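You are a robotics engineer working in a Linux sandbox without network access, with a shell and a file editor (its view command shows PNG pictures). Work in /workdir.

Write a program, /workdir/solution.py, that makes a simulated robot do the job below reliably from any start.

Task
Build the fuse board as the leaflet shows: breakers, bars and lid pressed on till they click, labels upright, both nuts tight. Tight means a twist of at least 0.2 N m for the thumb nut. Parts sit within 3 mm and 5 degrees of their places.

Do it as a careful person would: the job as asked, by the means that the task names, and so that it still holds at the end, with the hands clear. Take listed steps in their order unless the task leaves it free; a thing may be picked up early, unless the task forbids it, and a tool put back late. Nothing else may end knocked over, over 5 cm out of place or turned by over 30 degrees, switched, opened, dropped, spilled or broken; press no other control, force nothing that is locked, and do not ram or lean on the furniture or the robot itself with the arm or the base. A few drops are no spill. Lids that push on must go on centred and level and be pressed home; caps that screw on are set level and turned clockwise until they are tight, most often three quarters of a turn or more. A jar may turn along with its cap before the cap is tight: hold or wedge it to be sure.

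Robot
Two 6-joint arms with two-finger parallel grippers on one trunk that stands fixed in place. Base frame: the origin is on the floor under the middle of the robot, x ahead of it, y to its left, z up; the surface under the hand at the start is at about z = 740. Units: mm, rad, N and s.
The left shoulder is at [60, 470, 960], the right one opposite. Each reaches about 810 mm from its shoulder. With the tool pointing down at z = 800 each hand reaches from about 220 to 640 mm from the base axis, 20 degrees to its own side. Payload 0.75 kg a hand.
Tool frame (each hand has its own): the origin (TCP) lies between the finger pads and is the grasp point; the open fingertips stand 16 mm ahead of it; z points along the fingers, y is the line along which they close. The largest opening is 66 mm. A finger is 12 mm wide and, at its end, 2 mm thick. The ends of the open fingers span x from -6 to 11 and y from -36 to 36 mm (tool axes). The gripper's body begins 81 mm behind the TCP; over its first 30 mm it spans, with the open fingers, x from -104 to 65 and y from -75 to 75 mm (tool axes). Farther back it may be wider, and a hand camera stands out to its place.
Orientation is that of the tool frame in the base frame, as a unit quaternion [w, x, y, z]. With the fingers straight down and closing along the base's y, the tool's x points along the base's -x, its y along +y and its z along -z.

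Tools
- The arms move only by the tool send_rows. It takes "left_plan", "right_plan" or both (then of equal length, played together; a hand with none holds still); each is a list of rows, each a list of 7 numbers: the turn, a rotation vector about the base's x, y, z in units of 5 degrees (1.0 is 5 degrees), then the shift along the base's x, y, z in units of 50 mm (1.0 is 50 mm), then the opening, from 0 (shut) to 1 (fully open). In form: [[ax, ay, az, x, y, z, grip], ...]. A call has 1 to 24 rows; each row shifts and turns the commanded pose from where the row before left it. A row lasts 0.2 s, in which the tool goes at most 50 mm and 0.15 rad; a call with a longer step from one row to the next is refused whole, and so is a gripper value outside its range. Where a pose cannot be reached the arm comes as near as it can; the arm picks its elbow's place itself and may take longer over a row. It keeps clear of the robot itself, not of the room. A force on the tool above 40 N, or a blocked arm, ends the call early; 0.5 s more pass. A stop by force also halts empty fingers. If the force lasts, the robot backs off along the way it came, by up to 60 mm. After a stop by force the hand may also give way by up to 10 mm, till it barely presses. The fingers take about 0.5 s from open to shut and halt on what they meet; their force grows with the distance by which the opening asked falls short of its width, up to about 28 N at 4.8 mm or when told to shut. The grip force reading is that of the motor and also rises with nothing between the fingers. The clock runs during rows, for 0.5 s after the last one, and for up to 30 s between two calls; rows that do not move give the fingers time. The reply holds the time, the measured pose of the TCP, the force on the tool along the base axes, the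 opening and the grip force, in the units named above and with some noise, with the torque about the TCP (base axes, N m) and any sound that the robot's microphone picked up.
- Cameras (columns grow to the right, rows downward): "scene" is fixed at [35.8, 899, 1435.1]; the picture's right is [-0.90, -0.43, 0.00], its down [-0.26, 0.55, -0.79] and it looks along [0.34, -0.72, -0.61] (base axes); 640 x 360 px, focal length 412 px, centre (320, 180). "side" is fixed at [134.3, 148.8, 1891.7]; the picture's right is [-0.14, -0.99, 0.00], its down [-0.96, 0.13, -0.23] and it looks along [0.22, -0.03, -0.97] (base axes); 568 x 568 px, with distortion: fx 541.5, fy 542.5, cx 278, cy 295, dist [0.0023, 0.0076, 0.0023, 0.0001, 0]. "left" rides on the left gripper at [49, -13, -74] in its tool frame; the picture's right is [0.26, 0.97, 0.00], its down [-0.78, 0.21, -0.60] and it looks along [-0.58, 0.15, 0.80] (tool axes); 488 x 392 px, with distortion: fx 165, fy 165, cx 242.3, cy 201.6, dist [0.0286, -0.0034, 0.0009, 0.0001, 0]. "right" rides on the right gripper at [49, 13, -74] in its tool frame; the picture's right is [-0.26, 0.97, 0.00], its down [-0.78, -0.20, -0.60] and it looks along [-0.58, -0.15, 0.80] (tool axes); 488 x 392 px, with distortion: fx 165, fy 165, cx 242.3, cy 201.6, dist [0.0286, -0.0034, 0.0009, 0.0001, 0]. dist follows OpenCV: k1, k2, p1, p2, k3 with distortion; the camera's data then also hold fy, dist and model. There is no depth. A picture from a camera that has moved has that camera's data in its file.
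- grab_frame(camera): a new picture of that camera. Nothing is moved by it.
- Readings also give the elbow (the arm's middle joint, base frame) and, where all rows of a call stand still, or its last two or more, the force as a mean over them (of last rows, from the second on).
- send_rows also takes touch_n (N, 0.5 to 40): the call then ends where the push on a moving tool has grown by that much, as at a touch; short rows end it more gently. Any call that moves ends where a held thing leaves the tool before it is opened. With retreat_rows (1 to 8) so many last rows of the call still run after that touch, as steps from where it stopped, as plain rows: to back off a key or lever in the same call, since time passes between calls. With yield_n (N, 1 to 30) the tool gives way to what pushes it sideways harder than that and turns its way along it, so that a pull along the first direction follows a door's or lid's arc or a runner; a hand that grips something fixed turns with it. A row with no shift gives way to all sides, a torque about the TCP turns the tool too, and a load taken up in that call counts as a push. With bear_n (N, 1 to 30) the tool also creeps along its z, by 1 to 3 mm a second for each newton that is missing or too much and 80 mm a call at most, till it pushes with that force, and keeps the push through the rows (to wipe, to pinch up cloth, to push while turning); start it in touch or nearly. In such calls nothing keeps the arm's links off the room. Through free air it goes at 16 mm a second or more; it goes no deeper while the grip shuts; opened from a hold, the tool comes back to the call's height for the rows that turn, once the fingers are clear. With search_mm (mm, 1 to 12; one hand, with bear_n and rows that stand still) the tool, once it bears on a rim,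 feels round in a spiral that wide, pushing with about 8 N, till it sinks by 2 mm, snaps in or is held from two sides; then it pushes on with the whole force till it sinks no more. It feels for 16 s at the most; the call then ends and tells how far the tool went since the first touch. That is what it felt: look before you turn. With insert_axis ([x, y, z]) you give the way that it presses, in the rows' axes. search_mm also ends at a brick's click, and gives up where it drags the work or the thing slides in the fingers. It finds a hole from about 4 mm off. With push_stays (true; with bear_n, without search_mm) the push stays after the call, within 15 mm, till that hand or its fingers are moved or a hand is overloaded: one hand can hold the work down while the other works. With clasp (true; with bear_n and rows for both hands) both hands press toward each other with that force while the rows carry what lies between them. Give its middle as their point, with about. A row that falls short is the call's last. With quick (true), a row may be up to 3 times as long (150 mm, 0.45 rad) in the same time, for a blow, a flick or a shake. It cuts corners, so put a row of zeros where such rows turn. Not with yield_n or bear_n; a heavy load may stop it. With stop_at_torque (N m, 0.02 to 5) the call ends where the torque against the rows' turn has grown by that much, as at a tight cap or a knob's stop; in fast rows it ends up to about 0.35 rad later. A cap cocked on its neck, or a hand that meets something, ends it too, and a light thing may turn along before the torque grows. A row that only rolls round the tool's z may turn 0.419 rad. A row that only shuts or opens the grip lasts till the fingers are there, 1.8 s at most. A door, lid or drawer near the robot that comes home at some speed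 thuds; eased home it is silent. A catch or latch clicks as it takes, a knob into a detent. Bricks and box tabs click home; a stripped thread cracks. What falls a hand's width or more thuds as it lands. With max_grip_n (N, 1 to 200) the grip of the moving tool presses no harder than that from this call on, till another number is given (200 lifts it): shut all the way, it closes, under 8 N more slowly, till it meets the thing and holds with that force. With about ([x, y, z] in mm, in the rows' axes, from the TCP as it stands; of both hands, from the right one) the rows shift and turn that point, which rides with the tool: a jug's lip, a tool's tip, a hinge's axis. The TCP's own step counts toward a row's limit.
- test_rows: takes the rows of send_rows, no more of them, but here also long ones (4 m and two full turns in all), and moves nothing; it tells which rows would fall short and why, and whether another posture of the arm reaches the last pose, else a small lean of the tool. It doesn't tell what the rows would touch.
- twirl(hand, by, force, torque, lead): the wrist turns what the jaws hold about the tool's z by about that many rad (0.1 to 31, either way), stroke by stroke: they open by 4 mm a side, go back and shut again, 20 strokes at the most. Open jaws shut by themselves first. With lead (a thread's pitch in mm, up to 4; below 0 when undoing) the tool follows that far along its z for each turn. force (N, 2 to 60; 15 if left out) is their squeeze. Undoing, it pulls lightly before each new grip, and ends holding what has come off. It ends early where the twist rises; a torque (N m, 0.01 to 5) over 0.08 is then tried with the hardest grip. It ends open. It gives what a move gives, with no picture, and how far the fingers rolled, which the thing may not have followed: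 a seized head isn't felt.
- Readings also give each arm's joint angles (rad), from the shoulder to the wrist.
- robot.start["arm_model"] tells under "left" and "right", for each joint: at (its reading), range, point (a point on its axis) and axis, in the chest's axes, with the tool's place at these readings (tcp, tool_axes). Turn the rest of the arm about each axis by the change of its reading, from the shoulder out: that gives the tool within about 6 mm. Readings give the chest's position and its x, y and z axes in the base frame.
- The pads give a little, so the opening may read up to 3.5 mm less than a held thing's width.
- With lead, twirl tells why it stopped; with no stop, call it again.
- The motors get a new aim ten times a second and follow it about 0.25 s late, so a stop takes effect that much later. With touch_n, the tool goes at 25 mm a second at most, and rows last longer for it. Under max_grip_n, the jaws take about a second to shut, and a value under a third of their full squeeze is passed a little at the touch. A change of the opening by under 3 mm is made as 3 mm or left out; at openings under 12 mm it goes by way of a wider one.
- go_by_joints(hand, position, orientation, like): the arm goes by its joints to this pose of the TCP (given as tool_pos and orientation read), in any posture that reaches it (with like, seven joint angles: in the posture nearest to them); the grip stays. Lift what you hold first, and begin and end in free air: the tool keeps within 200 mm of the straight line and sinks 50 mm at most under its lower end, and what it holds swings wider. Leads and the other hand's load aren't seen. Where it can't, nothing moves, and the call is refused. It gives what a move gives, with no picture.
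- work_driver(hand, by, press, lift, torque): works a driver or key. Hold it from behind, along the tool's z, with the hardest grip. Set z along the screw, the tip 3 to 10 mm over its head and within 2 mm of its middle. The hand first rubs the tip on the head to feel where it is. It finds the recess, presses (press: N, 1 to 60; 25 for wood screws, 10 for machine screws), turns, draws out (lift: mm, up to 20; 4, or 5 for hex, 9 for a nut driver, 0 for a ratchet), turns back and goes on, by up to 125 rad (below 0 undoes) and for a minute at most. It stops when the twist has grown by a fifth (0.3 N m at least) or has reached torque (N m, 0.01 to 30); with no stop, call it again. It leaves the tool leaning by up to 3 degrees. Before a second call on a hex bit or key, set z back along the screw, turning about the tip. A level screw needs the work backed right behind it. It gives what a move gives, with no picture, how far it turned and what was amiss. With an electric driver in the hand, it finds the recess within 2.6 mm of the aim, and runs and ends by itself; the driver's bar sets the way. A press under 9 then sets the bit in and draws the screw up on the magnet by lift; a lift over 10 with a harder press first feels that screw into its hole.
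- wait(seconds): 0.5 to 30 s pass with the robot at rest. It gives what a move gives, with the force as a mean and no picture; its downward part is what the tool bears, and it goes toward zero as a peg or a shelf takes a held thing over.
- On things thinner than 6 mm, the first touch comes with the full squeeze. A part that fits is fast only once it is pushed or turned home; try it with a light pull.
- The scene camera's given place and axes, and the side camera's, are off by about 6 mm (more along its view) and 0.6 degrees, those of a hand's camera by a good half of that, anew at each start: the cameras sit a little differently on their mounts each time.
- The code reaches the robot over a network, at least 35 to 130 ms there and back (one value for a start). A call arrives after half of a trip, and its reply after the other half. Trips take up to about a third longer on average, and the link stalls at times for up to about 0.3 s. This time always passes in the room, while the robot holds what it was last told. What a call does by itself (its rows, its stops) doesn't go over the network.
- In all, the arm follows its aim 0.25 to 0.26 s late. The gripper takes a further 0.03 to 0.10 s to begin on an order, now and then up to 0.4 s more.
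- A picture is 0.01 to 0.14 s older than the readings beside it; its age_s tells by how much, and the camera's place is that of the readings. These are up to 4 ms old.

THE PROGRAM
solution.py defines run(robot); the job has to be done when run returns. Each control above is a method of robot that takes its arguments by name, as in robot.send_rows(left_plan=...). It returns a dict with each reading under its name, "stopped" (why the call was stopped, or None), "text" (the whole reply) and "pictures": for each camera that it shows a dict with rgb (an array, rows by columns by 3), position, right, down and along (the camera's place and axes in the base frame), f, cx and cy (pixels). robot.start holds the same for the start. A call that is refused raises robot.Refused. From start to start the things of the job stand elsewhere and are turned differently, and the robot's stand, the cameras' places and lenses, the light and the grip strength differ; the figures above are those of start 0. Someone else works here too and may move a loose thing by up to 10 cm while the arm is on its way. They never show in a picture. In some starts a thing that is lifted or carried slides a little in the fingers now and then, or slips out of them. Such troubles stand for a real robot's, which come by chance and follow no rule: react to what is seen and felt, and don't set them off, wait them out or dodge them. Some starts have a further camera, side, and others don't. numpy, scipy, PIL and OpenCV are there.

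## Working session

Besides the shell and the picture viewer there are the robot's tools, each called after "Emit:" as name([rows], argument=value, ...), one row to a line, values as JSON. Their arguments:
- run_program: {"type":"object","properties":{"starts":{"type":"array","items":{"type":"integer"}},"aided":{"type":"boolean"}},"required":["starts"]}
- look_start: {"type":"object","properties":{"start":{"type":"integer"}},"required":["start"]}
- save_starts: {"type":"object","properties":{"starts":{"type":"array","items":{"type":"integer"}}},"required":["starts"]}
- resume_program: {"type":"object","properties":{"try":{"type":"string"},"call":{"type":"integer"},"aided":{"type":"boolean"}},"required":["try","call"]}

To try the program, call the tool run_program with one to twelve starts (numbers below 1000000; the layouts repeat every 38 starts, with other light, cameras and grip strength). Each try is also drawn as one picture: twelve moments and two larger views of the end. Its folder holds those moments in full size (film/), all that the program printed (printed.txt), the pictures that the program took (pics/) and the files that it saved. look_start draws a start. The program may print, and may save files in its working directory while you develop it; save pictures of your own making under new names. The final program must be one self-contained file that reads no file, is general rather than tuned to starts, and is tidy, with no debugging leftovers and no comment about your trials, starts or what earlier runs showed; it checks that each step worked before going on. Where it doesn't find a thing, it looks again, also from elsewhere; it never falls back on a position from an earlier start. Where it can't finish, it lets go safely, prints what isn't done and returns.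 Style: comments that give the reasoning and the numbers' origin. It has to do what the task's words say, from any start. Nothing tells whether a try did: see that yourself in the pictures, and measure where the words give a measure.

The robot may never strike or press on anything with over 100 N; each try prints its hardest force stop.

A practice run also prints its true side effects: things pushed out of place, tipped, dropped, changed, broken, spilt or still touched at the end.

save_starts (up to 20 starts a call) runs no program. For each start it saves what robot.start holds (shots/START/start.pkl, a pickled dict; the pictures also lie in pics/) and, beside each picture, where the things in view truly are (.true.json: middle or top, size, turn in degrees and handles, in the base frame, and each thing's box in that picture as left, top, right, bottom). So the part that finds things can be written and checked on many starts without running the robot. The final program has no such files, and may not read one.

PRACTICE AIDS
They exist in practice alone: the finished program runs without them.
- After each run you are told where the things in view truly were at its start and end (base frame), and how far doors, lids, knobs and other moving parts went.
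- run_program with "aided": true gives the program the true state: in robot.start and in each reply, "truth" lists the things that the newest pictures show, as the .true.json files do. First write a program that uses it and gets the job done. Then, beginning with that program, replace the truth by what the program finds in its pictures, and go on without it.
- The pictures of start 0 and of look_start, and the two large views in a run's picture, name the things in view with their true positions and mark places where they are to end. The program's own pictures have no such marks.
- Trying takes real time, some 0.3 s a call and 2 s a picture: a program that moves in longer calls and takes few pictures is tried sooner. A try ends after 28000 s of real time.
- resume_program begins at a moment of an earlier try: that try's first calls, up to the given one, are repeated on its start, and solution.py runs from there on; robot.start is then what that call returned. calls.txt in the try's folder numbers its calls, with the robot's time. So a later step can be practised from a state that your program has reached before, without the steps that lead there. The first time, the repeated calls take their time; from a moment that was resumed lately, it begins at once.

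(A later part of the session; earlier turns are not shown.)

```bash
cd /workdir; cat src/50_motion.py src/35_belief.py
```

```text
# ---------------------------------------------------------------- moving an arm

# A joint trails its command by this much (rad) for friction, whichever way it last went.
FRICTION = np.array([2.8, 17, 7, 2.6, 4, 3.9]) * 1e-3
# The joints' stiffness in N m / rad, from how the force reading grows as the command goes beyond a touch.
STIFFNESS = np.array([50, 330, 280, 95, 46, 13])


class Trouble(Exception):
    """Something went otherwise than planned; the step in hand is looked at afresh."""


def eased(path, lengths):
    """Rows along a path whose legs take so many rows each at full speed. The first and last go at half speed."""
    way = np.r_[0, np.cumsum(lengths + 1e-9)]
    steps = np.ones(int(np.ceil(way[-1] + 0.9)))
    steps[[0, -1]] = 0.5
    marks = np.cumsum(steps) / steps.sum() * way[-1]
    return np.stack([np.interp(marks, way, column) for column in path.T], 1)


class Arm:
    """Drives one hand. The commands lead the wanted joint angles by what sag and friction will take off them."""

    def __init__(self, robot, scene, name):
        self.robot, self.scene, self.name = robot, scene, name
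        self.hand, self.tool = scene.hands[name], scene.hands[name].tool
        self.way, self.bias, self.grip, self.in_step, self.clicks = np.zeros(6), np.zeros(6), 1.0, False, 0
        self.note(robot.start)
        self.aim = self.tool.q + self.sag(self.tool.q)

    def note(self, reply):
        self.reply, self.tool.q = reply, read_joints(reply, self.name)
        self.hand.opening = reply[self.name + '_opening']
        self.clicks += bool(re.search('heard.*(snap|click)', reply['text']))

    def sag(self, q):
        """What the arm's weight takes off each joint, as measured: in mrad, by levers in units of 100 mm."""
        T, axes, points = self.tool.chain(q)
        lever = lambda joint, point: np.cross(point - points[joint], -Z) @ axes[joint] / 100
        elbow, wrist, tip = points[2], points[3], T[:3, 3]
        return 1e-3 * np.array([0, -27.9 - 11 * lever(1, elbow) + 5.3 * lever(1, wrist), 11.8 - 5.8 * lever(2, wrist),
                                -4 * lever(3, tip), -0.5 - 3.1 * lever(4, tip), 1])

    def sync(self):
        """Rows only add to the command, which is unknown at the start and after a stop; this sets it outright."""
        T = self.tool.chain(self.aim)[0]
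        x, y, z, w = Rotation.from_matrix(T[:3, :3]).as_quat()
        self.note(self.robot.go_by_joints(hand=self.name, position=T[:3, 3].tolist(), orientation=[w, x, y, z],
                                          like=np.insert(self.aim, 2, 0).tolist()))
        self.in_step, self.bias = True, np.zeros(6)

    def send(self, aims, grips=None, **options):
        """Plays commanded joint angles, one a row."""
        T = self.tool.chain(np.vstack([self.aim, aims]))[0]
        rows = np.c_[turn_of(T[1:, :3, :3] @ T[:-1, :3, :3].swapaxes(1, 2)) / (5 * DEG),
                     np.diff(T[:, :3, 3], axis=0) / 50, np.broadcast_to(self.grip if grips is None else grips, len(aims))]
        for first in range(0, len(rows), 24):
            part = rows[first:first + 24]
            self.note(self.robot.send_rows(**{self.name + '_plan': part.tolist()}, **options))
            self.aim, self.grip = aims[first + len(part) - 1], part[-1, 6]
            if self.reply['stopped']:
                self.aim, self.in_step = self.tool.q, False
                raise Trouble(f'the {self.name} arm was stopped: {self.reply["stopped"]}')

    def follow(self, path, speed=42, rest=1, grip=None, force=0, **options):
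        """Takes the joints along a path of readings, at speed mm a row, and learns from where they come to rest."""
        start, path = self.tool.q, np.vstack([self.tool.q, path])
        T = self.tool.chain(path)[0]
        turns = norm(turn_of(T[1:, :3, :3] @ T[:-1, :3, :3].swapaxes(1, 2)), axis=1)
        wanted = eased(path, np.maximum(norm(np.diff(T[:, :3, 3], axis=0), axis=1), turns * 350) / speed)
        aims, way, lead = [], self.way, self.aim - start - self.sag(start) - self.bias - FRICTION * self.way
        lead = np.clip(lead, -0.008, 0.008) * (force == 0)
        for q, step in zip(wanted, np.diff(wanted, axis=0, prepend=[start])):
            self.way = np.clip(self.way + step / 0.001, -1, 1)
            lead = lead * np.where(np.abs(step) > 0.0005, 0.8, 1) * (np.abs(self.way + way) > 0.5)
            aims.append(q + self.sag(q) + self.bias + FRICTION * self.way + lead + self.strain(q, force))
        self.send(self.within_limits(np.array(aims + aims[-1:] * rest)), grip, **options)
        if force:
            return
        gone = np.minimum(np.abs(self.tool.q - start) / 0.004, 1) * np.abs(self.way)
        self.bias += 0.15 * gone * (wanted[-1] + lead - self.tool.q)

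    def within_limits(self, aims):
        """Halves rows that would go further than a row may: 50 mm and 0.15 rad."""
        for _ in range(5):
            T = self.tool.chain(np.vstack([self.aim, aims]))[0]
            steps = np.array([gap(a, b) for a, b in zip(T, T[1:])])
            long = np.flatnonzero((norm(steps[:, :3], axis=1) > 49.5) | (norm(steps[:, 3:], axis=1) > 0.148))
            if not len(long):
                return aims
            aims = np.insert(aims, long, (np.vstack([self.aim, aims])[long] + aims[long]) / 2, 0)
        raise Trouble(f'the {self.name} arm has no smooth way there')

    def straight(self, A, B):
        """Joint readings along the straight way from one true pose to another."""
        step = gap(A, B)
        count = int(max(norm(step[:3]) / 6, norm(step[3:]) / 0.04)) + 1
        return self.tool.joints(nudged(A, np.outer(np.arange(1, count + 1) / count, step)))

    def line(self, *stops, speed=20, **options):
        path = np.vstack([self.straight(A, B) for A, B in zip([self.tool.T, *stops], stops)])
        if self.tool.margin(path[-1]) < -0.12 or np.abs(np.diff(path, axis=0)).max(initial=0) > 1:
            raise Trouble(f'the {self.name} arm can not reach there')
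        self.follow(path, speed, **options)

    def outline(self):
        """Balls round the open hand and what it holds, in the tool's frame."""
        held = self.hand.held
        if held is None:
            return balls_at(OPEN), RADII
        skin = place(held.local, held.shape.skin)
        return np.vstack([balls_at(self.hand.opening), skin]), np.r_[RADII, np.zeros(len(skin), int)]

    def above(self, T, room, least, way=Z):
        """The first pose over T, by least mm or more, with room all round; or the last that the arm reaches."""
        heights = np.arange(0, 160, 5)
        poses, (points, radii) = shifted(T, np.outer(heights, way)), self.outline()
        enough = (room.headroom(place(poses, points), radii, 10) > 5) & (heights >= least)
        beyond = self.tool.margin(self.tool.joints(poses[1:])) < -0.06
        return poses[(enough | np.r_[beyond, True]).argmax()]

    def travel(self, T, sky, opening=None):
        """Goes straight up, across by the joints, and straight down to T. The shoulder lifts it over what is high."""
        if not self.in_step:
            self.line(self.above(self.tool.T, sky, 0))
            self.sync()
        start, (points, radii) = self.tool.T, self.outline()
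        ends = np.array([self.above(start, sky, 0), self.above(T, sky, 0)])
        way, lifts = np.linspace(*self.tool.joints(ends), 25), np.outer(np.arange(0, 0.5, 0.025), np.eye(6)[1])
        poses = self.tool.at(way[:, None] - lifts).reshape(-1, 4, 4)
        needed = lifts[np.minimum(sky.headroom(place(poses, points), radii, 10), 3).reshape(25, -1).argmax(1)]
        needed = (needed - 0.03 * np.abs(np.arange(25) - np.arange(25)[:, None])[..., None]).max(1)
        way[1:-1] -= needed[1:-1]
        self.follow(np.vstack([self.straight(start, ends[0]), way, self.straight(ends[1], T)]),
                    34 if self.hand.held else 44, grip=None if opening is None else opening / OPEN)

    def strain(self, q, force, twist=0):
        """By how much the commands must lead the joints for the pads to push down so hard, and turn clockwise."""
        T, axes, points = self.tool.chain(q)
        pads = place(T, PADS)
        return np.array([axis @ (np.cross(pads - point, -Z * force) / 1000 - Z * twist)
                         for axis, point in zip(axes, points)]) / STIFFNESS

    def press(self, T, force, rows=3, rest=1):
        """Pushes straight down at pose T. A command that merely lay lower would also push sideways, and slide."""
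        q = self.tool.joints(T)
        self.way = np.clip((self.tool.joints(shifted(T, -Z * 3)) - q) / 0.001, -1, 1) * (force > 0)
        aim = q + self.sag(q) + self.bias + FRICTION * self.way + self.strain(q, force)
        self.send(self.within_limits(np.vstack([np.linspace(self.aim, aim, rows + 1)[1:]] + [aim] * rest)))

    def twist(self, poses, torque):
        """Turns the hand through poses while it presses down a little. Tells whether it got to the end."""
        try:
            self.follow(self.tool.joints(poses), 48, force=3, stop_at_torque=torque)
        except Trouble as trouble:
            if 'torque' not in str(trouble):
                raise
            return False
        self.press(self.tool.T, 0, rows=1, rest=0)
        return True

    def jaws(self, opening):
        self.send(np.tile(self.aim, (2, 1)), min(opening / OPEN, 1))

    def look(self):
        picture = self.robot.grab_frame(camera=self.name)['pictures'][self.name]
        return self.scene.see(self.hand, picture)
# ---------------------------------------------------------------- what is known, and how well

class Belief:
    """A Kalman filter over the corrections of frames. The frames hold the means; this holds their covariance."""

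    def __init__(self):
        self.slots, self.P, self.moved = {}, np.zeros((0, 0)), np.zeros(0)

    def admit(self, frame, spread):
        """Takes a frame in, or forgets all that was known of it, and leaves it uncertain by spread."""
        if frame not in self.slots:
            self.slots[frame] = slice(len(self.P), len(self.P) + len(spread))
            self.P, self.moved = np.pad(self.P, (0, len(spread))), np.pad(self.moved, (0, len(spread)))
        slot = self.slots[frame]
        self.P[slot], self.P[:, slot] = 0, 0
        self.loosen(frame, spread)

    def loosen(self, frame, spread):
        slot = self.slots[frame]
        self.P[slot, slot] += np.diag(np.square(spread))

    def fade(self, frame, kept, spread):
        """Keeps only a share of what is known of each of a frame's numbers; the rest is drawn anew."""
        slot = self.slots[frame]
        self.P[slot] *= kept[:, None]
        self.P[:, slot] *= kept
        self.loosen(frame, spread * np.sqrt(1 - kept ** 2))

    def memory(self):
        return self.P.copy(), {frame: frame.mean for frame in self.slots}

    def recall(self, memory):
        self.P, self.moved[:] = memory[0].copy(), 0
        for frame, mean in memory[1].items():
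            frame.mean = mean

    def twists(self, frame):
        """How each unknown moves a frame, through its own pose or those of its parents."""
        J = np.zeros((6, len(self.P)))
        while frame is not None:
            if frame in self.slots:
                J[:, self.slots[frame]] = frame.twists()
            frame = frame.parent
        return J

    def doubt(self, frame, other, point):
        """The standard deviation in mm of a point on one frame, seen from another."""
        J = self.twists(frame) - self.twists(other)
        J = J[:3] + np.cross(J[3:].T, point).T
        return np.sqrt(np.trace(J @ self.P @ J.T))

    def apply(self, step):
        for frame, slot in self.slots.items():
            if frame.local is not None:
                frame.correct(step[slot])
        self.moved += step

    def lead(self, frame, other, T):
        """Starts the next fit with frame at pose T relative to other, by the likeliest corrections."""
        for _ in range(3):
            J, p = self.twists(frame) - self.twists(other), frame.T[:3, 3]
            J[:3] += np.cross(J[3:].T, p).T
            slack = np.diag(spreads(0.3, 0.1) ** 2)
            self.apply(self.P @ J.T @ np.linalg.solve(J @ self.P @ J.T + slack, gap(frame.T, other.T @ T)))

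    def seek(self, view, things, sought, step, tries=1500):
        """A coarse search for things that move as one, over all the poses that their doubt allows."""
        edges, frame = Edges(view, things, sought), sought[0]
        if edges.sure.sum() < 25:
            return 0
        J, back = self.twists(frame) - self.twists(view.camera), inv(view.T)
        J[:3] += np.cross(J[3:].T, view.T[:3, 3]).T
        J = np.kron(np.eye(2), back[:3, :3]) @ J
        root = np.linalg.cholesky(J @ self.P @ J.T + 1e-10 * np.eye(6))
        leaders, width = np.zeros((1, 6)), np.median(self.widths(edges, 60))
        for k in range(6):
            parents = leaders[np.arange(tries // 3 if k else tries) % len(leaders)]
            draws = np.vstack([leaders, parents + step * dice.normal(size=parents.shape)])
            moves = pose(rot(draws @ root[3:].T), draws @ root[:3].T)
            marks = edges.contrast(moves, np.clip(width * step / 5, 1.2, 7)) - 0.003 * dot(draws, draws)
            leaders, step = draws[np.argsort(-marks)[:24 >> k // 2]], step * (0.55 if k else 0.35)
        self.lead(frame, view.camera, moves[marks.argmax()] @ back @ frame.T)
        return marks.max()

    def fit(self, views, things, sought, widest=10.0, rounds=3):
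        """Corrects all frames till the edges of the sought things lie on those in the views. Returns the edges."""
        eye, H = np.eye(len(self.P)), np.zeros_like(self.P)
        for k in range(rounds):
            if k in (0, rounds - 1):
                edges = [Edges(view, things, sought) for view in views]
            # The search is as wide as a point's place is in doubt, and narrows to 1.7 px in the last round.
            widths = [1.7 * (self.widths(e, widest) / 1.7) ** (1 - k / (rounds - 1)) for e in edges]
            for e, width in zip(edges, widths):
                e.match(width)
            for _ in range(3):
                H, b = np.zeros_like(self.P), np.zeros(len(self.P))
                for e, width in zip(edges, widths):
                    self.gather(e, width, H, b)
                self.apply(np.linalg.solve(eye + self.P @ H, self.P @ (b + H @ self.moved)) - self.moved)
        self.P = np.linalg.solve(eye + self.P @ H, self.P)
        self.P = (self.P + self.P.T) / 2
        self.moved[:] = 0
        return edges

    def widths(self, edges, widest):
        edges.target = edges.aim()[1]
        J, camera = edges.errors()[1], self.twists(edges.view.camera)
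        variance = np.zeros(len(J))
        for index in np.unique(edges.who):
            D, mine = self.twists(edges.cast[index]) - camera, edges.who == index
            variance[mine] = dot(J[mine] @ (D @ self.P @ D.T), J[mine])
        return np.clip(2 * np.sqrt(variance + 0.6), 1.7, widest)

    def gather(self, edges, width, H, b):
        """Adds one picture's share to the normal equations, thing by thing."""
        (error, J), camera = edges.errors(), self.twists(edges.view.camera)
        # Neighbouring points err alike, so each counts as if good to 0.7 px; far matches count ever less.
        weight = edges.weight / 0.7 ** 2 / (1 + (error / (0.5 * width)) ** 2) ** 2
        for index in np.unique(edges.who):
            thing, mine = edges.cast[index], edges.who == index
            D = self.twists(thing) - camera
            info, push = J[mine].T @ (J[mine] * weight[mine, None]), -J[mine].T @ (weight * error)[mine]
            # Light and the shapes' faults bias a thing's edges as a whole, by about 0.15 mm.
            bias = np.diag([0.15] * 3 + [0.15 / thing.shape.radius] * 3)
            bias[:3, 3:] = np.cross(thing.middle, bias[3:, 3:]).T
            damp = np.linalg.inv(np.eye(6) + info @ bias @ bias.T)
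            H += D.T @ (damp @ info) @ D
            b += D.T @ (damp @ push)
```

```bash
cd /workdir; cat dev/h.py dev/mock.py dev/mk.py; echo ------; head -80 /tmp/mock0/out.txt; echo -----; tail -40 /tmp/mock16/out.txt
```

```text
"dev harness: logs, overlays, watchdog, saved states"
import sys,os,time,pickle,signal,traceback,builtins,json;sys.path[:0]=['/workdir/dev','/workdir']
import mk,vw,ov;globals().update(mk.load());sol=sys.modules['sol']
np.set_printoptions(precision=1,suppress=True,linewidth=220)
OUT=None;T0=time.time();R=None;J=None
def log(*a):
    global OUT
    OUT=OUT or open('out.txt','w');builtins.print('%4d'%R.n,*a,file=OUT,flush=True)
def say(*a): log('!!',*a);builtins.print(R.n,*a)
sol.print=say
class Logged:
    def __init__(s,robot,n=0): s.r=robot;s.start=robot.start;s.Refused=robot.Refused;s.log=[];s.n=n;s.pics=0;s.wait_s=0;s.t=0
    def __getattr__(s,name):
        f=getattr(s.r,name)
        def call(**kw):
            t=time.time();r=f(**kw);s.wait_s+=time.time()-t;s.n+=1;s.t=r.get('t',s.t);s.pics+=name=='grab_frame'
            s.log.append((s.n,name,kw,{k:v for k,v in r.items() if k not in('text','pictures')},{}))
            if name=='grab_frame':
                p=dict(r['pictures'][kw['camera']]);p['rgb']=cv2.imencode('.png',p['rgb'])[1];s.log[-1][4]['pic']=p
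            extra=[l[:110] for l in r.get('text','').split('\n') if l and not l.startswith(('t:','left_','right_','chest','left joints allow','right joints allow'))]
            if name!='grab_frame' and extra: log('   >>',extra)
            return r
        return call
def wrap(cls,name):
    def deco(f):
        old=getattr(cls,name);setattr(cls,name,lambda *a,**k:f(old,*a,**k))
    return deco
def d6(g): return '%s%s'%(g[:3],g[3:]/DEG)
def lean(T): return int(np.arccos(-T[2,2].clip(-1,1))/DEG+.5)
def off(part,T): return np.r_[part.middle-place(T,part.shape.middle),gap(T,part.T)[3:]]
CTX={'seat':None};SPOT=[]
@wrap(Arm,'send')
def _(old,s,aims,*a,**k):
    q0,a0=s.tool.q.copy(),s.aim.copy()
    try: old(s,aims,*a,**k)
    finally:
        if R.log: R.log[-1][4].update(arm=s.name,q0=q0,a0=a0,aims=aims,q=s.tool.q.copy(),way=s.way.copy(),bias=s.bias.copy(),held=s.hand.held and s.hand.held.kind,step=s.in_step)
@wrap(Arm,'follow')
def _(old,s,path,*a,**k):
    old(s,path,*a,**k);R.log[-1][4].update(wanted=path[-1],by=sys._getframe(2).f_code.co_name)
def where(s):
    p=s.hand.held
    return ' part '+d6(off(p,CTX['seat'].T)) if p and CTX['seat'] else ''
@wrap(Arm,'line')
def _(old,s,*stops,**k):
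    old(s,*stops,**k);log('    line err',-gap(s.tool.T,stops[-1])[:3],where(s))
@wrap(Arm,'press')
def _(old,s,T,force,**k):
    old(s,T,force,**k)
    if force: log('    press',force,'F',s.reply[s.name+'_contact_force'],'z %.1f'%s.tool.T[2,3],where(s))
@wrap(Arm,'twist')
def _(old,s,poses,torque):
    r=old(s,poses,torque);log('    twist',r,'%d deg'%(5*len(poses)-5),'lean',lean(poses[0]),'err',-gap(s.tool.T,poses[-1])[:3],'M',np.array(s.reply[s.name+'_wrist_torque'])*10,s.hand.opening);return r
@wrap(Arm,'look')
def _(old,s):
    p=J.in_hand;T=p.T if p and p.local is not None else None;H=s.tool.T;e=old(s);txt=''
    if T is not None:
        a=e.agreement(p);txt='%s %d/%d moved %s'%(p.kind,a[1],a[0],d6(off(p,T)))
    log('   look',s.name[0],'fixed %.2f'%s.scene.share(e),'hand',gap(H,s.tool.T)[:3],txt,where(s))
    os.makedirs('ov',exist_ok=True);cv2.imwrite('ov/%04d.jpg'%R.n,ov.overlay(e.view,e,2)[...,::-1],[1,88]);return e
@wrap(Job,'pick')
def _(old,s,leg):
    log(' pick',leg.part.kind,leg.hand,'cost %.0f'%leg.cost,'at',leg.part.middle,'tilt',180-lean(leg.start),'w %.0f'%leg.width,'pad',place(leg.grasp,PADS),'lean',lean(leg.start@leg.grasp),'>',lean(leg.goal@leg.grasp),'to',leg.goal[:3,3],leg.last)
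    r=old(s,leg);log('    holds',r[0].hand.opening,r[0].reply[r[0].name+'_grasp_force']);return r
@wrap(Job,'insert')
def _(old,s,arm,seat,room):
    CTX['seat']=seat
    try: r=old(s,arm,seat,room);log('  inserted',r);return r
    finally: CTX['seat']=None
for name in('put','thumb','screw','recover','make_room','seek'):
    def f(old,s,*a,name=name,**k): log(' ',name);return old(s,*a,**k)
    wrap(Job,name)(f)
@wrap(Job,'lies_in')
def _(old,s,arm,part,seat):
    r=old(s,arm,part,seat);log('  lies_in',r,d6(off(part,seat.T)));return r
@wrap(Search,'take')
def _(old,s,part,T,least):
    f=Belief.fit;keep=[]
    def fit(b,*a,**k): keep.append(f(b,*a,**k));return keep[-1]
    Belief.fit=fit
    try: r=old(s,part,T,least)
    finally: Belief.fit=f
    if len(s.evidence)<5:
        L,part.local=part.local,part.local if r else T;a=sum(e.agreement(part) for e in keep[-1]);j=s.judge(part)
        log('    take',part.kind,r,part.middle,'%d/%d'%(a[1],a[0]),'gain %d/%d'%(j[0],j[1]),d6(off(part,T)));part.local=L
    return r
@wrap(Job,'survey')
def _(old,s):
    old(s);log('base',s.scene.base.T[:3,3],' | '.join('%s %s t%d'%(p.kind,p.middle.round().astype(int).tolist(),180-lean(p.T)) if p.local is not None else p.kind+' LOST' for p in s.scene.parts))
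    pickle.dump([(p.kind,p.local) for p in s.scene.parts]+[('base',s.scene.base.local)],open('found.pkl','wb'))
    lost=[p.kind for p in s.scene.parts if p.local is None]
    if lost: say('lost after survey',lost)
def state(s):
    keep=s.robot,s.sky;s.robot=s.sky=None
    for a in s.arms.values(): a.robot=None
    try: os.makedirs('st',exist_ok=True);pickle.dump(s,open('st/%d.pkl'%R.n,'wb'))
    finally:
        s.robot,s.sky=keep
        for a in s.arms.values(): a.robot=s.robot
STOP=[None]
@wrap(Job,'mount')
def _(old,s,kind,seat):
    if any(p.seat is not None and np.allclose(p.seat.local[:3,3],seat.local[:3,3]) and p.kind==kind for p in s.scene.parts): return True
    if kind==STOP[0]: return False
    state(s);log('==',kind,'t %.0f wall %.0f wait %.0f pics %d'%(R.t,time.time()-T0,R.wait_s,R.pics));return old(s,kind,seat)
def alarm(*a): raise KeyboardInterrupt('watchdog')
def main(robot,limit=3300,resume=None,body=None):
    global R,J
    R=Logged(robot);signal.signal(signal.SIGALRM,alarm);signal.alarm(limit)
    try:
        if resume:
            R.n=int(os.path.basename(resume)[:-4]);J=pickle.load(open(resume,'rb'));J.robot=R;J.survey=lambda:None
            for a in J.arms.values(): a.robot=R
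            J.sky=Room(J.scene.hazards+[Thing('clutter',np.eye(4))]);Job.survey=lambda s:None;del J.survey
        else: J=Job(R)
        (body or Job.build)(J)
    except BaseException: say(traceback.format_exc()[-900:])
    finally:
        signal.alarm(0);pickle.dump(R.log,open('log.pkl','wb'));say('end t %.0f wall %.0f wait %.0f pics %d'%(R.t,time.time()-T0,R.wait_s,R.pics))
"kinematic mock: python mock.py layout [faults]"
import sys,os;sys.path.insert(0,'/workdir/dev')
from h import *
import h,lib0
class Mock:
    class Refused(Exception): pass
    def __init__(s,n,faults):
        s.S=Scene();F=pickle.load(open(f'/workdir/dev/found{n}.pkl','rb'));s.S.base.local=F[-1][1];s.faults=faults;s.rng=np.random.default_rng(n)
        for p,(k,T) in zip(s.S.parts,F): p.local,p.parent=T,s.S.bench;p.home=False;p.turn=0
        st=lib0.load(n);s.cam=st['pictures'];s.t=0;s.arm={}
        for k,hd in s.S.hands.items():
            a=s.arm[k]=Arm(type('r',(),{'start':st}),s.S,k);a.tool.offset=s.rng.normal(0,.015,6)
        s.start={**s.reply(),'pictures':{k:s.pic(k) for k in s.arm}}
    def reply(s,text='',stopped=None):
        r=dict(t=s.t,text=text,stopped=stopped)
        for k,a in s.arm.items(): r.update({k+'_joint angles':np.insert(a.tool.q,2,0),k+'_opening':a.hand.opening,k+'_contact_force':[0,0,0],k+'_wrist_torque':[0,0,0],k+'_grasp_force':0})
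        return r
    def pic(s,k):
        hd=s.arm[k].hand;p=dict(s.cam[k]);C=hd.tool.chain(hd.tool.q)[0]@hd.drawn_mount
        p.update(position=C[:3,3],right=C[:3,0],down=C[:3,1],along=C[:3,2]);v=View(p,hd.mount,np.ones(3),hd.fingers())
        p['rgb']=(cv2.GaussianBlur(v.render(s.S.things,1)[3].astype(np.float32),(0,0),.6)+s.rng.normal(0,1,(392,488,3))).clip(0,255).astype(np.uint8);return p
    def grab_frame(s,camera): return {**s.reply(),'pictures':{camera:s.pic(camera)}}
    def go_by_joints(s,hand,position,orientation,like):
        a=s.arm[hand];a.aim=np.delete(like,2);s.step(a);return s.reply()
    def seat_of(s,p):
        for k,T in SEATS:
            if k==p.kind and norm((p.middle-place(T,p.shape.middle))[:2])<3: return T
    def step(s,a):
        c=a.aim-a.sag(a.tool.q);before=a.tool.T;a.tool.q=np.clip(a.tool.q,c-FRICTION,c+FRICTION);p=a.hand.held;pen=0
        if p is None and a.hand.opening<3:
            for o in s.S.loose:
                if s.seat_of(o) is not None and norm((o.middle-place(a.tool.T,FINGERTIP))[:2])<12: p=o;pen=place(o.T,(0,0,NOSE_TOP if o.kind in MODULES else 2*o.shape.middle[2]))[2]-place(a.tool.T,FINGERTIP)[2]
        elif p:
            T=s.seat_of(p);low=place(p.T,p.shape.hull)[:,2].min()
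            floor=-8 if T is None else T[2,3]+(max(7-p.turn/6.28,0) if p.kind=='nut' else 3*(FITS[p.kind].clicks and not p.home))
            pen=floor-low
            if T is None and low<0 and place(before@p.local,p.shape.hull)[:,2].min()>-1: pen=-low
            if T is not None and p.kind=='nut' and pen>-1: p.turn-=gap(before,a.tool.T)[5]
            if p.turn>7*6.28: p.turn=7*6.28;s.stop='the torque grew'
        if pen>0:
            a.tool.q=a.tool.joints(shifted(a.tool.T,Z*pen))
            if pen>12 and FITS[p.kind].clicks and not p.home and s.seat_of(p) is not None: p.home=True;s.text='heard: snap'
    def drop(s,a,wild=False):
        p=a.hand.held;T=s.seat_of(p);p.local,p.parent,a.hand.held=p.T,s.S.bench,None
        if wild: p.local=pose(rot(s.rng.normal(size=3)),(-170,s.rng.uniform(-300,300),20));T=None
        if T is None or p.T[2,3]>T[2,3]+12: p.local=Relief(s.S.fixed).settle(p.shape,RESTS[p.kind]+MISHAPS[p.kind]+SET_DOWN.get(p.kind,[]),p.T[None])[0]
        else: p.local=pose(rot(Z*gap(np.eye(4),p.T)[5]),np.r_[T[:2,3],p.T[2,3] if p.kind=='nut' else T[2,3]])
    def send_rows(s,left_plan=None,right_plan=None,**k):
        a=s.arm['left' if left_plan else 'right'];s.text,s.stop='',None;rows=np.array(left_plan or right_plan)
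        assert len(rows)<25 and norm(rows[:,3:6],axis=1).max()<=1 and norm(rows[:,:3],axis=1).max()*5*DEG<=.15 and 0<=rows[:,6].min()<=rows[:,6].max()<=1
        for r in rows:
            a.aim=a.tool.solve(nudged(a.tool.chain(a.aim)[0],np.r_[r[3:6]*50,r[:3]*5*DEG]));s.step(a);s.t+=.2;want=r[6]*66
            if a.hand.held and want>a.hand.opening: s.drop(a)
            if not a.hand.held and want<a.hand.opening:
                for p in s.S.loose:
                    ys=np.arange(-a.hand.opening/2,a.hand.opening/2,.2);hit=ys[p.shape.outside(place(inv(p.T)@a.tool.T,PADS+np.outer(ys,Y)+X))<1.2]
                    if len(hit) and np.ptp(hit)>want+2.4: a.hand.held,a.hand.opening=p,np.ptp(hit)-2.4;p.local,p.parent=shifted(inv(a.tool.T)@p.T,-Y*(hit[0]+hit[-1])/2),a.tool
            if not a.hand.held: a.hand.opening=want
            if s.faults and a.hand.held and norm(r[3:6])>.5 and s.rng.random()<.012*s.faults: s.drop(a,True);s.stop='the held thing left the tool'
            if s.faults and not a.hand.held and norm(r[3:6])>.5 and s.rng.random()<.006*s.faults and h.J.in_hand and h.J.in_hand.local is not None:
                p=min(s.S.loose,key=lambda p:norm(p.middle-h.J.in_hand.middle));T=shifted(p.T,np.r_[s.rng.normal(0,30,2),0])
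                if Room([t for t in s.S.things if t is not p]).headroom(place(T,p.shape.skin)*(1,1,0),0,5)==0: p.local=T;log('MOCK moved',p.kind,p.middle)
            if s.stop: a.aim=a.tool.q.copy();break
        return s.reply(s.text,s.stop)
if __name__=='__main__':
    n=int(sys.argv[1]);d=f'/tmp/mock{n}';os.system(f'rm -rf {d}');os.makedirs(d);os.chdir(d)
    main(Mock(n,float(sys.argv[2]) if len(sys.argv)>2 else 0),int(sys.argv[3]) if len(sys.argv)>3 else 550)
import glob,sys,types
def source(upto='99'):
    return ''.join(open(f).read() for f in sorted(glob.glob('/workdir/src/*.py')) if f.split('/')[-1][:2]<=upto)
def load(upto='99'):
    import types;m=types.ModuleType("sol");sys.modules["sol"]=m;g=m.__dict__
    for f in sorted(glob.glob('/workdir/src/*.py')):
        if f.split('/')[-1][:2]<=upto: exec(compile(open(f).read(),f,'exec'),g)
    return {k:v for k,v in g.items() if not k.startswith("__")}
------
  20   seek
  20 base [-533.1  -98.9 -745.9] grommet [-137, -185, 12] t0 | grommet [-254, 181, -1] t90 | grommet [-244, 90, 7] t31 | neutral [-197, -71, 17] t0 | earth [-163, -346, 7] t89 | main [81, -398, 18] t90 | trip [-248, -25, 16] t80 | orange [48, -265, 39] t1 | blue [48, -205, 38] t0 | blue [-62, -364, 38] t0 | green [-61, -275, 38] t0 | green [-61, -320, 39] t0 | blank [-69, -188, 9] t90 | comb [-140, -38, 12] t0 | sleeve [-229, -184, 23] t1 | sleeve [-245, -105, 12] t0 | cover [77, 377, 23] t0 | nut [-220, -316, 13] t39 | nut [-20, -412, 4] t51 | lid [-177, 352, 12] t1
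  20 == grommet t 17 wall 21 wait 4 pics 8
  20  pick grommet left cost 11 at [-243.9   89.7    7.2] tilt 31 w 13 pad [ 0.   0.  13.5] lean 17 > 22 to [-85.2  70.    7. ] True
  23    look l fixed 0.69 hand [ 0.1 -0.  -0.3] grommet 59/65 moved [ 0.  -0.5 -0.3][-0.5  0.4 -0.4] 
  23     take grommet True [-243.9   89.2    6.9] 59/65 gain 607/246 [ 0. -0. -0.][-0. -0. -0.]
  24     line err [ 0.1 -0.1  0. ] 
  25     line err [-0.  0. -0.] 
  26     holds 12.399999999999947 0
  30    look l fixed 0.86 hand [-0.1  0.1  0.1] grommet 45/48 moved [0.  1.4 2.3][-0.2 -0.1 -0.3]  part [-0.1  1.5 47.2][-0.2 -0.1 -0.3]
  31     line err [ 0.1 -0.   0.1]  part [ 0.1 -0.  31.1][-0. -0. -0.]
  32    look l fixed 0.85 hand [ 0.  0. -0.] grommet 44/48 moved [0.1 0.  0.1][ 0.   0.  -0.1]  part [ 0.1 -0.  31.1][ 0.   0.  -0.1]
  33     line err [ 0. -0.  0.]  part [ 0. -0. 27.][-0. -0. -0.]
  34     line err [ 0. -0.  0.]  part [ 0. -0. 14.][-0. -0. -0.]
  35     line err [-0.   0.   1.1]  part [-0.   0.   0.1][ 0.  0. -0.]
  38     line err [ 0.1 -0.2 -0.1] 
  38   inserted False
  39    look l fixed 0.86 hand [-0.1 -0.  -0. ] grommet 48/60 moved [ 0.1 -0.1  0.5][-0.2  0.6  0.3] 
  39     take grommet True [-85.   69.7  19.1] 46/54 gain 433/212 [ 0.2 -0.2  2.3][0.  1.7 0. ]
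  39   lies_in True [ 0.3 -0.3  2.9][-0.2  2.3  0.3]
  39  pick grommet left cost 28 at [-85.   69.7  19.1] tilt 178 w 13 pad [0. 0. 9.] lean 53 > 38 to [-141.5  133.5   14.2] False
  41    look l fixed 0.89 hand [ 0.1 -0.   0.2] grommet 57/66 moved [-0.4  0.1 -3. ][ 0.  -2.4  0.5] 
  41     take grommet True [-85.4  69.6  15.3] 59/67 gain 477/244 [-0.1 -0.2 -0.7][ 0.2 -0.3  0. ]
  42     line err [-0.   0.  -0.1] 
  43     line err [ 0.  -0.  -0.1] 
  44     holds 12.399999999999947 0
  44   put
  47    look l fixed 0.84 hand [-0.1  0.2 -0.2] grommet 46/57 moved [-0.3 -0.2 -0.1][0.  0.3 0.3] 
  48     line err [ 0.  -0.1  1.3] 
  51     line err [ 0.1 -0.2 -0.2] 
  51  pick grommet left cost 13 at [-135.3  142.8   14.3] tilt 90 w 13 pad [ 0.   0.  13.5] lean 45 > 45 to [-85.2  70.    7. ] True
  54    look l fixed 0.82 hand [ 0.2 -0.1  0.1] grommet 90/108 moved [0.1 0.  0.3][ 0.2 -0.2  0.2] 
  54     take grommet True [-135.2  142.8   14.5] 89/107 gain 716/339 [-0. -0. -0.][-0.  0. -0.]
  55     line err [0.3 0.2 0. ] 
  56     line err [ 0.2  0.2 -0.1] 
  57     holds 12.399999999999947 0
  60    look l fixed 0.89 hand [-0.   0.1 -0.1] grommet 44/54 moved [ 0.1 -0.  -0.1][-0.8  0.1  0.3]  part [-0.1  0.  44.6][-0.8  0.1  0.3]
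  61     line err [ 0.1 -0.  -0. ]  part [ 0.1 -0.  31. ][ 0. -0.  0.]
  62    look l fixed 0.89 hand [ 0. -0. -0.] grommet 45/54 moved [ 0. -0.  0.][-0. -0.  0.]  part [ 0.1 -0.  31. ][-0. -0.  0.]
  63     line err [-0.  0. -0.]  part [-0.  0. 27.][0. 0. 0.]
  64     line err [ 0.  0. -0.]  part [ 0.  0. 14.][ 0. -0.  0.]
  65     line err [0.  0.  1.6]  part [0.  0.  0.6][ 0. -0.  0.]
  68     line err [ 0.  -0.1 -0.3] 
  68   inserted False
  69    look l fixed 0.89 hand [-0. -0.  0.] grommet 48/63 moved [-0.2 -0.3  0.9][ 0.5 -0.7  0.1] 
  69     take grommet True [-85.3  69.6  18.5] 47/62 gain 464/235 [ 0.1 -0.   0.8][ 0.9  0.2 -0.3]
  69   lies_in True [-0.  -0.4  2.3][ 1.4 -0.5 -0.2]
  69  pick grommet left cost 26 at [-85.3  69.6  18.5] tilt 179 w 13 pad [0. 0. 9.] lean 51 > 38 to [-51.6 240.6  14.2] False
  71    look l fixed 0.90 hand [ 0.  0. -0.] grommet 50/64 moved [ 0.  -0.   0.3][0.  0.1 0.2] 
  71     take grommet True [-85.2  69.6  19.1] 52/66 gain 456/236 [0.  0.  0.2][ 0.1  0.1 -0. ]
  72     line err [ 0.2  0.3 -0.1] 
  73     line err [ 0.2  0.3 -0.1] 
  74     holds 12.399999999999947 0
  74   put
  77    look l fixed 0.79 hand [ 0.  -0.1  0.2] grommet 50/56 moved [0.2 0.1 0.3][ 0.2 -0.6  0.2] 
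  78     line err [ 0.  -0.1  1.6] 
  81     line err [ 0.   0.  -0.4] 
  81  pick grommet left cost 13 at [-59.3 232.5  14.3] tilt 90 w 13 pad [ 0.   0.  13.5] lean 53 > 38 to [-85.2  70.    7. ] True
  83    look l fixed 0.79 hand [-0.2  0.1 -0.1] grommet 59/64 moved [-0.1 -0.   0.2][ 0.  -0.1  0.4] 
  83     take grommet True [-59.5 232.4  14.4] 58/64 gain 407/223 [ 0. -0. -0.][0.  0.  0.1]
  84     line err [-0.  -0.  -0.1] 
  85     line err [-0.  -0.  -0.1] 
  86     holds 12.399999999999947 0
  88    look l fixed 0.83 hand [0.4 0.2 0. ] grommet 54/64 moved [ 0.3 -0.   0. ][-0.  -0.5  0.2]  part [ 0.2  0.1 44.7][-0.  -0.5  0.3]
  89     line err [ 0.1 -0.  -0. ]  part [ 0.1 -0.  31. ][ 0. -0.  0.]
  90    look l fixed 0.82 hand [-0. -0.  0.] grommet 53/63 moved [-0.  -0.1 -0. ][ 0.2  0.1 -0.2]  part [ 0.  -0.1 30.9][ 0.2  0.1 -0.2]
  91     line err [ 0. -0. -0.]  part [ 0. -0. 27.][ 0. -0. -0.]
  92     line err [-0.4  0.2 -0.4]  part [-0.4  0.2 13.6][0.  0.1 0. ]
  93     line err [ 0.2 -0.   1. ]  part [ 0.2 -0.   0. ][-0. -0.  0.]
  96     line err [-0.2 -0.1 -0.3] 
  96   inserted False
  97    look l fixed 0.83 hand [-0.   0.  -0.1] grommet 85/97 moved [-0.2 -0.1 -0.1][-0.1  0.2 -0.4] 
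  97     take grommet True [-85.2  69.8  16.1] 85/97 gain 536/262 [ 0. -0. -0.][ 0.  0. -0.]
  97   lies_in True [ 0.  -0.2 -0.1][-0.1  0.2 -0.4]
  97 == grommet t 108 wall 46 wait 18 pics 24
  97  pick grommet right cost 18 at [-137.3 -185.2   12. ] tilt 0 w 13 pad [ 0.   0.  13.5] lean 15 > 15 to [-202.9 -134.8    0. ] False
 101    look r fixed 0.73 hand [ 0.1 -0.2 -0.1] grommet 58/67 moved [-0.3  0.1 -1.1][-0.6 -0.6  0.1] 
 101     take grommet True [-137.6 -185.2   10.9] 58/67 gain 422/240 [-0.  0. -0.][-0. -0. -0.]
 102     line err [0.1 0.1 0.1] 
 103     line err [-0.1  0.1 -0. ] 
-----
 458     line err [0.1 0.2 3.3]  part [0.1 0.2 3.1][ 0. -0.  0.]
 459     press 12 F [0, 0, 0] z 29.6  part [-8.5  5.2 -3.1][ 1.4  2.2 -0.3]
 460     press 20 F [0, 0, 0] z 30.4  part [-16.9  10.4  -2.3][ 2.6  4.  -0.5]
 461     press 27 F [0, 0, 0] z 31.0  part [-23.5  14.2  -1.7][ 3.5  5.4 -0.7]
 462     press 34 F [0, 0, 0] z 31.4  part [-29.7  17.8  -1.2][ 4.4  6.8 -0.9]
 465     line err [-0.3  0.1 -1.1] 
 465   inserted False
 466    look l fixed 0.88 hand [-0. -0.  0.] neutral 160/163 moved [-0.1 -0.   1.3][-4.2 -6.3  0.1] 
 466     take neutral True [34.9 65.5 20.7] 138/139 gain 1112/518 [ 0.1 -0.  -0. ][-0.1 -0.2  0.1]
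 466   lies_in False [-28.8  17.4   0. ][ 0.1  0.2 -0.6]
 466  pick neutral left cost 15 at [34.9 65.5 20.7] tilt 0 w 13 pad [ 0.  0. 19.] lean 22 > 23 to [63.7 48.1  7. ] True
 468    look l fixed 0.87 hand [-0. -0. -0.] neutral 166/177 moved [-0.1 -0.   0.1][-0.1 -0.2 -0.1] 
 468     take neutral True [34.9 65.5 20.8] 166/178 gain 1238/576 [ 0. -0.  0.][-0. -0.  0.]
 469     line err [ 0.  -0.  -0.3] 
 470     line err [-0.   0.  -0.4] 
 471     holds 13.199999999999944 0
 473    look l fixed 0.89 hand [0.  0.1 0. ] neutral 111/116 moved [ 0.1 -0.1 -0.3][0.1 0.2 0. ]  part [ 0.1 -0.1 33.1][0.1 0.2 0. ]
 474     line err [-0.  -0.1 -0.2]  part [-0.  -0.1 16.6][ 0. -0. -0.]
 475    look l fixed 0.88 hand [ 0. -0. -0.] neutral 113/119 moved [-0. -0. -0.][-0.  -0.1 -0.1]  part [-0.  -0.1 16.5][-0.  -0.1 -0.1]
 476     line err [-0.1 -0.1 -0.2]  part [-0.1 -0.1 12.6][ 0.  0. -0.]
 477     line err [-0.1 -0.1  3. ]  part [-0.1 -0.1  2.8][ 0. -0. -0.]
 478     press 12 F [0, 0, 0] z 29.6  part [-8.7  4.8 -3.4][ 1.3  2.2 -0.3]
 479     press 20 F [0, 0, 0] z 30.4  part [-16.9  10.   -2.6][ 2.6  3.9 -0.5]
 480     press 27 F [0, 0, 0] z 31.0  part [-23.7  13.9  -2. ][ 3.5  5.4 -0.7]
 481     press 34 F [0, 0, 0] z 31.4  part [-29.8  17.4  -1.5][ 4.4  6.8 -0.9]
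 482     line err [ 0.3 -0.9 -1.2]  part [ 0.3 -0.9 15.6][-0.1 -0.1 -0.1]
 483    look l fixed 0.89 hand [ 0. -0. -0.] neutral 113/119 moved [-0.  0.  0.][-0. -0. -0.]  part [ 0.3 -0.9 15.6][-0.2 -0.1 -0.1]
 484     line err [ 0.1  0.2 -0.3]  part [ 0.1  0.2 12.5][ 0. -0. -0.]
 485     line err [0.1 0.2 3.1]  part [0.1 0.2 2.9][-0.  0.  0.]
 486     press 12 F [0, 0, 0] z 29.6  part [-8.5  5.2 -3.3][ 1.3  2.2 -0.3]
 487     press 20 F [0, 0, 0] z 30.4  part [-16.8  10.3  -2.5][ 2.6  4.  -0.5]
 488     press 27 F [0, 0, 0] z 31.0  part [-23.5  14.2  -2. ][ 3.5  5.4 -0.7]
 489     press 34 F [0, 0, 0] z 31.5  part [-29.7  17.8  -1.5][ 4.4  6.8 -0.9]
 492     line err [-0.3  0.1 -1. ] 
 492   inserted False
 493    look l fixed 0.88 hand [-0. -0.  0.] neutral 138/139 moved [-0.   0.2  1.5][-4.3 -6.4  0.1] 
 493     take neutral True [35.  65.7 20.7] 138/139 gain 1114/526 [ 0. -0.  0.][-0.1 -0.1  0. ]
 493   lies_in False [-28.7  17.6   0. ][ 0.1  0.1 -0.7]
 494 !! Not done: neutral, earth, main, trip, orange, blue, blue, green, green, blank, comb, sleeve, sleeve, cover, nut, nut, lid
 494 !! end t 416 wall 126 wait 69 pics 99
```

```bash
cd /workdir; sed -n 80,400p /tmp/mock0/out.txt | grep -v "line err" | cut -c1-200 | head -90
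```

```text
 104     holds 12.399999999999947 0
 104   put
 106    look r fixed 0.77 hand [-0.1  0.  -0.1] grommet 49/54 moved [-0.   0.1  0.5][0.5 0.2 0. ] 
 110  pick grommet left cost 9 at [-202.7 -134.4   11.2] tilt 0 w 13 pad [ 0.   0.  13.5] lean 0 > 0 to [-85.2  -0.    7. ] True
 115    look l fixed 0.63 hand [ 0.1  0.1 -0.1] grommet 70/77 moved [ 0.   0.1 -0.4][ 0.4 -0.  -0.3] 
 115     take grommet True [-202.7 -134.4   10.8] 70/77 gain 466/269 [-0. -0. -0.][ 0. -0. -0.]
 118     holds 12.399999999999947 0
 122    look l fixed 0.88 hand [-0.1 -0.1  0.1] grommet 56/63 moved [-0.1 -0.1  0.4][0.1 0.2 0.4]  part [-0.1 -0.1 45.3][0.1 0.3 0.4]
 124    look l fixed 0.87 hand [-0.  0.  0.] grommet 59/65 moved [ 0.  -0.   0.1][-0.   0.  -0.1]  part [ 0.1  0.  31. ][-0.   0.1 -0.1]
 130   inserted False
 131    look l fixed 0.88 hand [ 0. -0. -0.] grommet 62/76 moved [ 0.1 -0.1  0.8][ 0.9  0.3 -0. ] 
 131     take grommet True [-84.9  -0.8  18.8] 56/69 gain 457/240 [ 0.2 -0.6  1.8][0.5 0.8 0.4]
 131   lies_in True [ 0.3 -0.8  2.5][1.3 1.1 0.4]
 131  pick grommet left cost 40 at [-84.9  -0.8  18.8] tilt 178 w 13 pad [0. 0. 9.] lean 36 > 52 to [-90.9 233.5  14.2] False
 134    look l fixed 0.83 hand [0.1 0.  0. ] grommet 86/100 moved [-0.3  0.4 -2.9][-1.4 -0.6 -0.6] 
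 134     take grommet True [-85.2  -0.5  15.7] 86/102 gain 583/262 [ 0.  -0.1 -0.1][-0.3  0.   0. ]
 137     holds 12.399999999999947 0
 137   put
 140    look l fixed 0.79 hand [-0.2  0.1  0. ] grommet 52/70 moved [-0.4 -0.3  0.4][ 0.1 -0.3 -0. ] 
 144  pick grommet left cost 21 at [-84.2 242.5  14.3] tilt 90 w 13 pad [0. 0. 9.] lean 37 > 53 to [-136.9  145.5    0. ] False
 146    look l fixed 0.81 hand [ 0.2 -0.   0. ] grommet 87/105 moved [-0.  -0.  -0.1][ 0.2  0.1 -0.5] 
 146     take grommet True [-84.2 242.4  14.2] 85/103 gain 712/341 [ 0. -0. -0.][ 0.  0. -0.]
 149     holds 12.399999999999947 0
 149   put
 152    look l fixed 0.88 hand [-0.   0.2 -0.1] grommet 54/65 moved [-0.   0.2 -0.3][ 0.1  0.1 -0.1] 
 156  pick grommet left cost 9 at [-136.9  145.5   11.2] tilt 0 w 13 pad [ 0.   0.  13.5] lean 0 > 0 to [-85.2  -0.    7. ] True
 159    look l fixed 0.84 hand [ 0.1 -0.   0.1] grommet 52/75 moved [-2.8 -2.7  5.2][-13.3 -20.   -3.2] 
 159     take grommet True [-139.6  142.8   16.4] 56/77 gain 608/379 [ 0. -0.  0.][-0.2 -0.3  0.3]
 160 !! grommet: the left arm can not reach there
 160   recover
 160  pick grommet left cost 11 at [-139.6  142.8   16.4] tilt 24 w 13 pad [ 0.   0.  13.5] lean 22 > 22 to [-85.2  -0.    7. ] True
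 162    look l fixed 0.85 hand [0. 0. 0.] grommet 26/52 moved [ 3.4 -0.3 -3.7][-4.4 -3.9  3.1] 
 162     take grommet False [-136.2  142.5   12.7] 25/55 gain 438/259 [0. 0. 0.][0. 0. 0.]
 162     take grommet False [-141.7  147.5   14.3] 12/67 gain 547/265 [0. 0. 0.][0. 0. 0.]
 162     take grommet True [-137.3  145.6    6.4] 71/91 gain 720/417 [1.  0.8 0.1][ -0.1  -0.1 -14.7]
 162 !! grommet: the grommet is not where it was
 162   recover
 162  pick grommet left cost 28 at [-137.3  145.6    6.4] tilt 90 w 28 pad [-2.5  0.  11.2] lean 37 > 52 to [-121.6  164.     0. ] False
 164    look l fixed 0.72 hand [ 0.  0. -0.] grommet 116/118 moved [ 0.3 -0.  -0.2][ 0.   0.3 -1.3] 
 164     take grommet True [-137.   145.5    6.3] 116/118 gain 1070/504 [ 0. -0.  0.][ 0. -0. -0.]
 167     holds 28.199999999999896 0
 167   put
 171    look l fixed 0.89 hand [-0.   0.1 -0. ] grommet 62/63 moved [-0.   0.1 -0.1][0.4 0.1 0.3] 
 175  pick grommet left cost 9 at [-121.5  163.8   11.2] tilt 0 w 13 pad [ 0.   0.  13.5] lean 0 > 0 to [-85.2  -0.    7. ] True
 177    look l fixed 0.81 hand [ 0.1 -0.   0. ] grommet 70/77 moved [-0.1 -0.1 -0.1][-0.   0.3 -0.2] 
 177     take grommet True [-121.6  163.7   11.1] 71/77 gain 465/271 [0. 0. 0.][ 0.  0. -0.]
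 180     holds 12.399999999999947 0
 183    look l fixed 0.87 hand [0.  0.1 0. ] grommet 57/64 moved [-0.   0.1  0. ][-0.   0.3  0.2]  part [ 0.   0.1 44.8][0.  0.3 0.2]
 185    look l fixed 0.87 hand [0. 0. 0.] grommet 58/64 moved [ 0. -0.  0.][ 0.   0.  -0.1]  part [ 0.1 -0.  31. ][0. 0. 0.]
 191   inserted False
 192    look l fixed 0.88 hand [-0. -0. -0.] grommet 62/77 moved [ 0.1 -0.2  0.8][ 0.9  0.5 -0.1] 
 192     take grommet True [-84.9  -0.7  18.5] 54/68 gain 469/239 [ 0.2 -0.5  1.5][0.6 0.5 0.2]
 192   lies_in True [ 0.3 -0.7  2.3][1.5 1.  0.1]
 192  pick grommet left cost 40 at [-84.9  -0.7  18.5] tilt 178 w 13 pad [0. 0. 9.] lean 36 > 52 to [-94.8 236.5  14.2] False
 195    look l fixed 0.84 hand [ 0.  0. -0.] grommet 80/101 moved [-0.3  0.5 -2.5][-0.7 -0.9 -0.6] 
 195     take grommet True [-85.2  -0.4  15.8] 84/101 gain 579/261 [ 0.  -0.2 -0.2][-0.8  0.1 -0. ]
 198     holds 12.399999999999947 0
 198   put
 200    look l fixed 0.74 hand [-0.1  0.  -0. ] grommet 55/72 moved [-0.4 -0.4  0.5][-0.1 -0.3  0.4] 
 204  pick grommet left cost 21 at [-90.5 246.5  14.3] tilt 90 w 13 pad [ 0.   0.  13.5] lean 37 > 53 to [-173.6  129.8    0. ] False
 206    look l fixed 0.78 hand [0.1 0.1 0.1] grommet 84/101 moved [ 0.   0.  -0.1][-0.1  0.  -0.6] 
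 206     take grommet True [-90.5 246.6  14.2] 84/101 gain 688/329 [0. 0. 0.][0. 0. 0.]
 209     holds 12.399999999999947 0
 209   put
 212    look l fixed 0.79 hand [-0.  0. -0.] grommet 48/58 moved [0.1 0.1 0.1][-0.1 -0.   0.4] 
 216  pick grommet left cost 9 at [-173.6  129.8   11.2] tilt 0 w 13 pad [ 0.   0.  13.5] lean 0 > 0 to [-85.2  -0.    7. ] True
 219    look l fixed 0.83 hand [ 0.   0.1 -0. ] grommet 59/78 moved [0.6 3.3 3.4][-0.3 25.4 -3.9] 
 219     take grommet True [-173.1  133.1   14.6] 58/76 gain 647/384 [-0.  0.  0.][0.  0.3 0.1]
 224 !! grommet: the fingers missed the grommet
 224   recover
 224  pick grommet left cost 10 at [-173.1  133.1   14.6] tilt 26 w 13 pad [ 0.   0.  13.5] lean 26 > 0 to [-85.2  -0.    7. ] True
 227    look l fixed 0.69 hand [-0.  -0.1 -0. ] grommet 33/69 moved [-2.6 -2.9 -2. ][  8.8 -17.9  -0.2] 
 227     take grommet True [-175.7  130.2   12.5] 37/74 gain 534/304 [ 0. -0. -0.][ 0.1 -0.3  0.4]
 232 !! grommet: the fingers missed the grommet
 232   recover
 232  pick grommet left cost 9 at [-175.7  130.2   12.5] tilt 12 w 13 pad [ 0.   0.  13.5] lean 12 > 0 to [-85.2  -0.    7. ] True
 235    look l fixed 0.80 hand [ 0.  0. -0.] grommet 19/48 moved [-0.4  5.2 -4.4][ 0.8 -3.   0.4] 
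 235     take grommet False [-176.1  135.4    8.1] 24/61 gain 324/246 [0. 0. 0.][0. 0. 0.]
 235     take grommet True [-181.   135.1    6.4] 78/97 gain 744/426 [-0.1 -0.7  0.1][ 0.2  0.1 13.4]
 235 !! grommet: the grommet is not where it was
 235   recover
 235  pick grommet left cost 22 at [-181.   135.1    6.4] tilt 90 w 28 pad [-2.5  0.  11.2] lean 38 > 52 to [-95.3 241.2   0. ] False
 237    look l fixed 0.83 hand [-0.  -0.   0.1] grommet 102/104 moved [-0.2 -0.2  0.5][-0.   0.7  0.9] 
 237     take grommet True [-181.2  134.8    7. ] 67/69 gain 642/385 [-0. -0.  0.][-0.   0.   0.1]
 240     holds 28.19999999999989 0
 240   put
 243    look l fixed 0.55 hand [-0.   0.1 -0. ] grommet 86/88 moved [-0.2 -0.3 -0.1][-1.5  0.4 -0.6] 
 248 !! Not done: grommet, grommet, neutral, earth, main, trip, orange, blue, blue, green, green, blank, comb, sleeve, sleeve, cover, nut, nut, lid
 248 !! end t 316 wall 98 wait 45 pics 51
```

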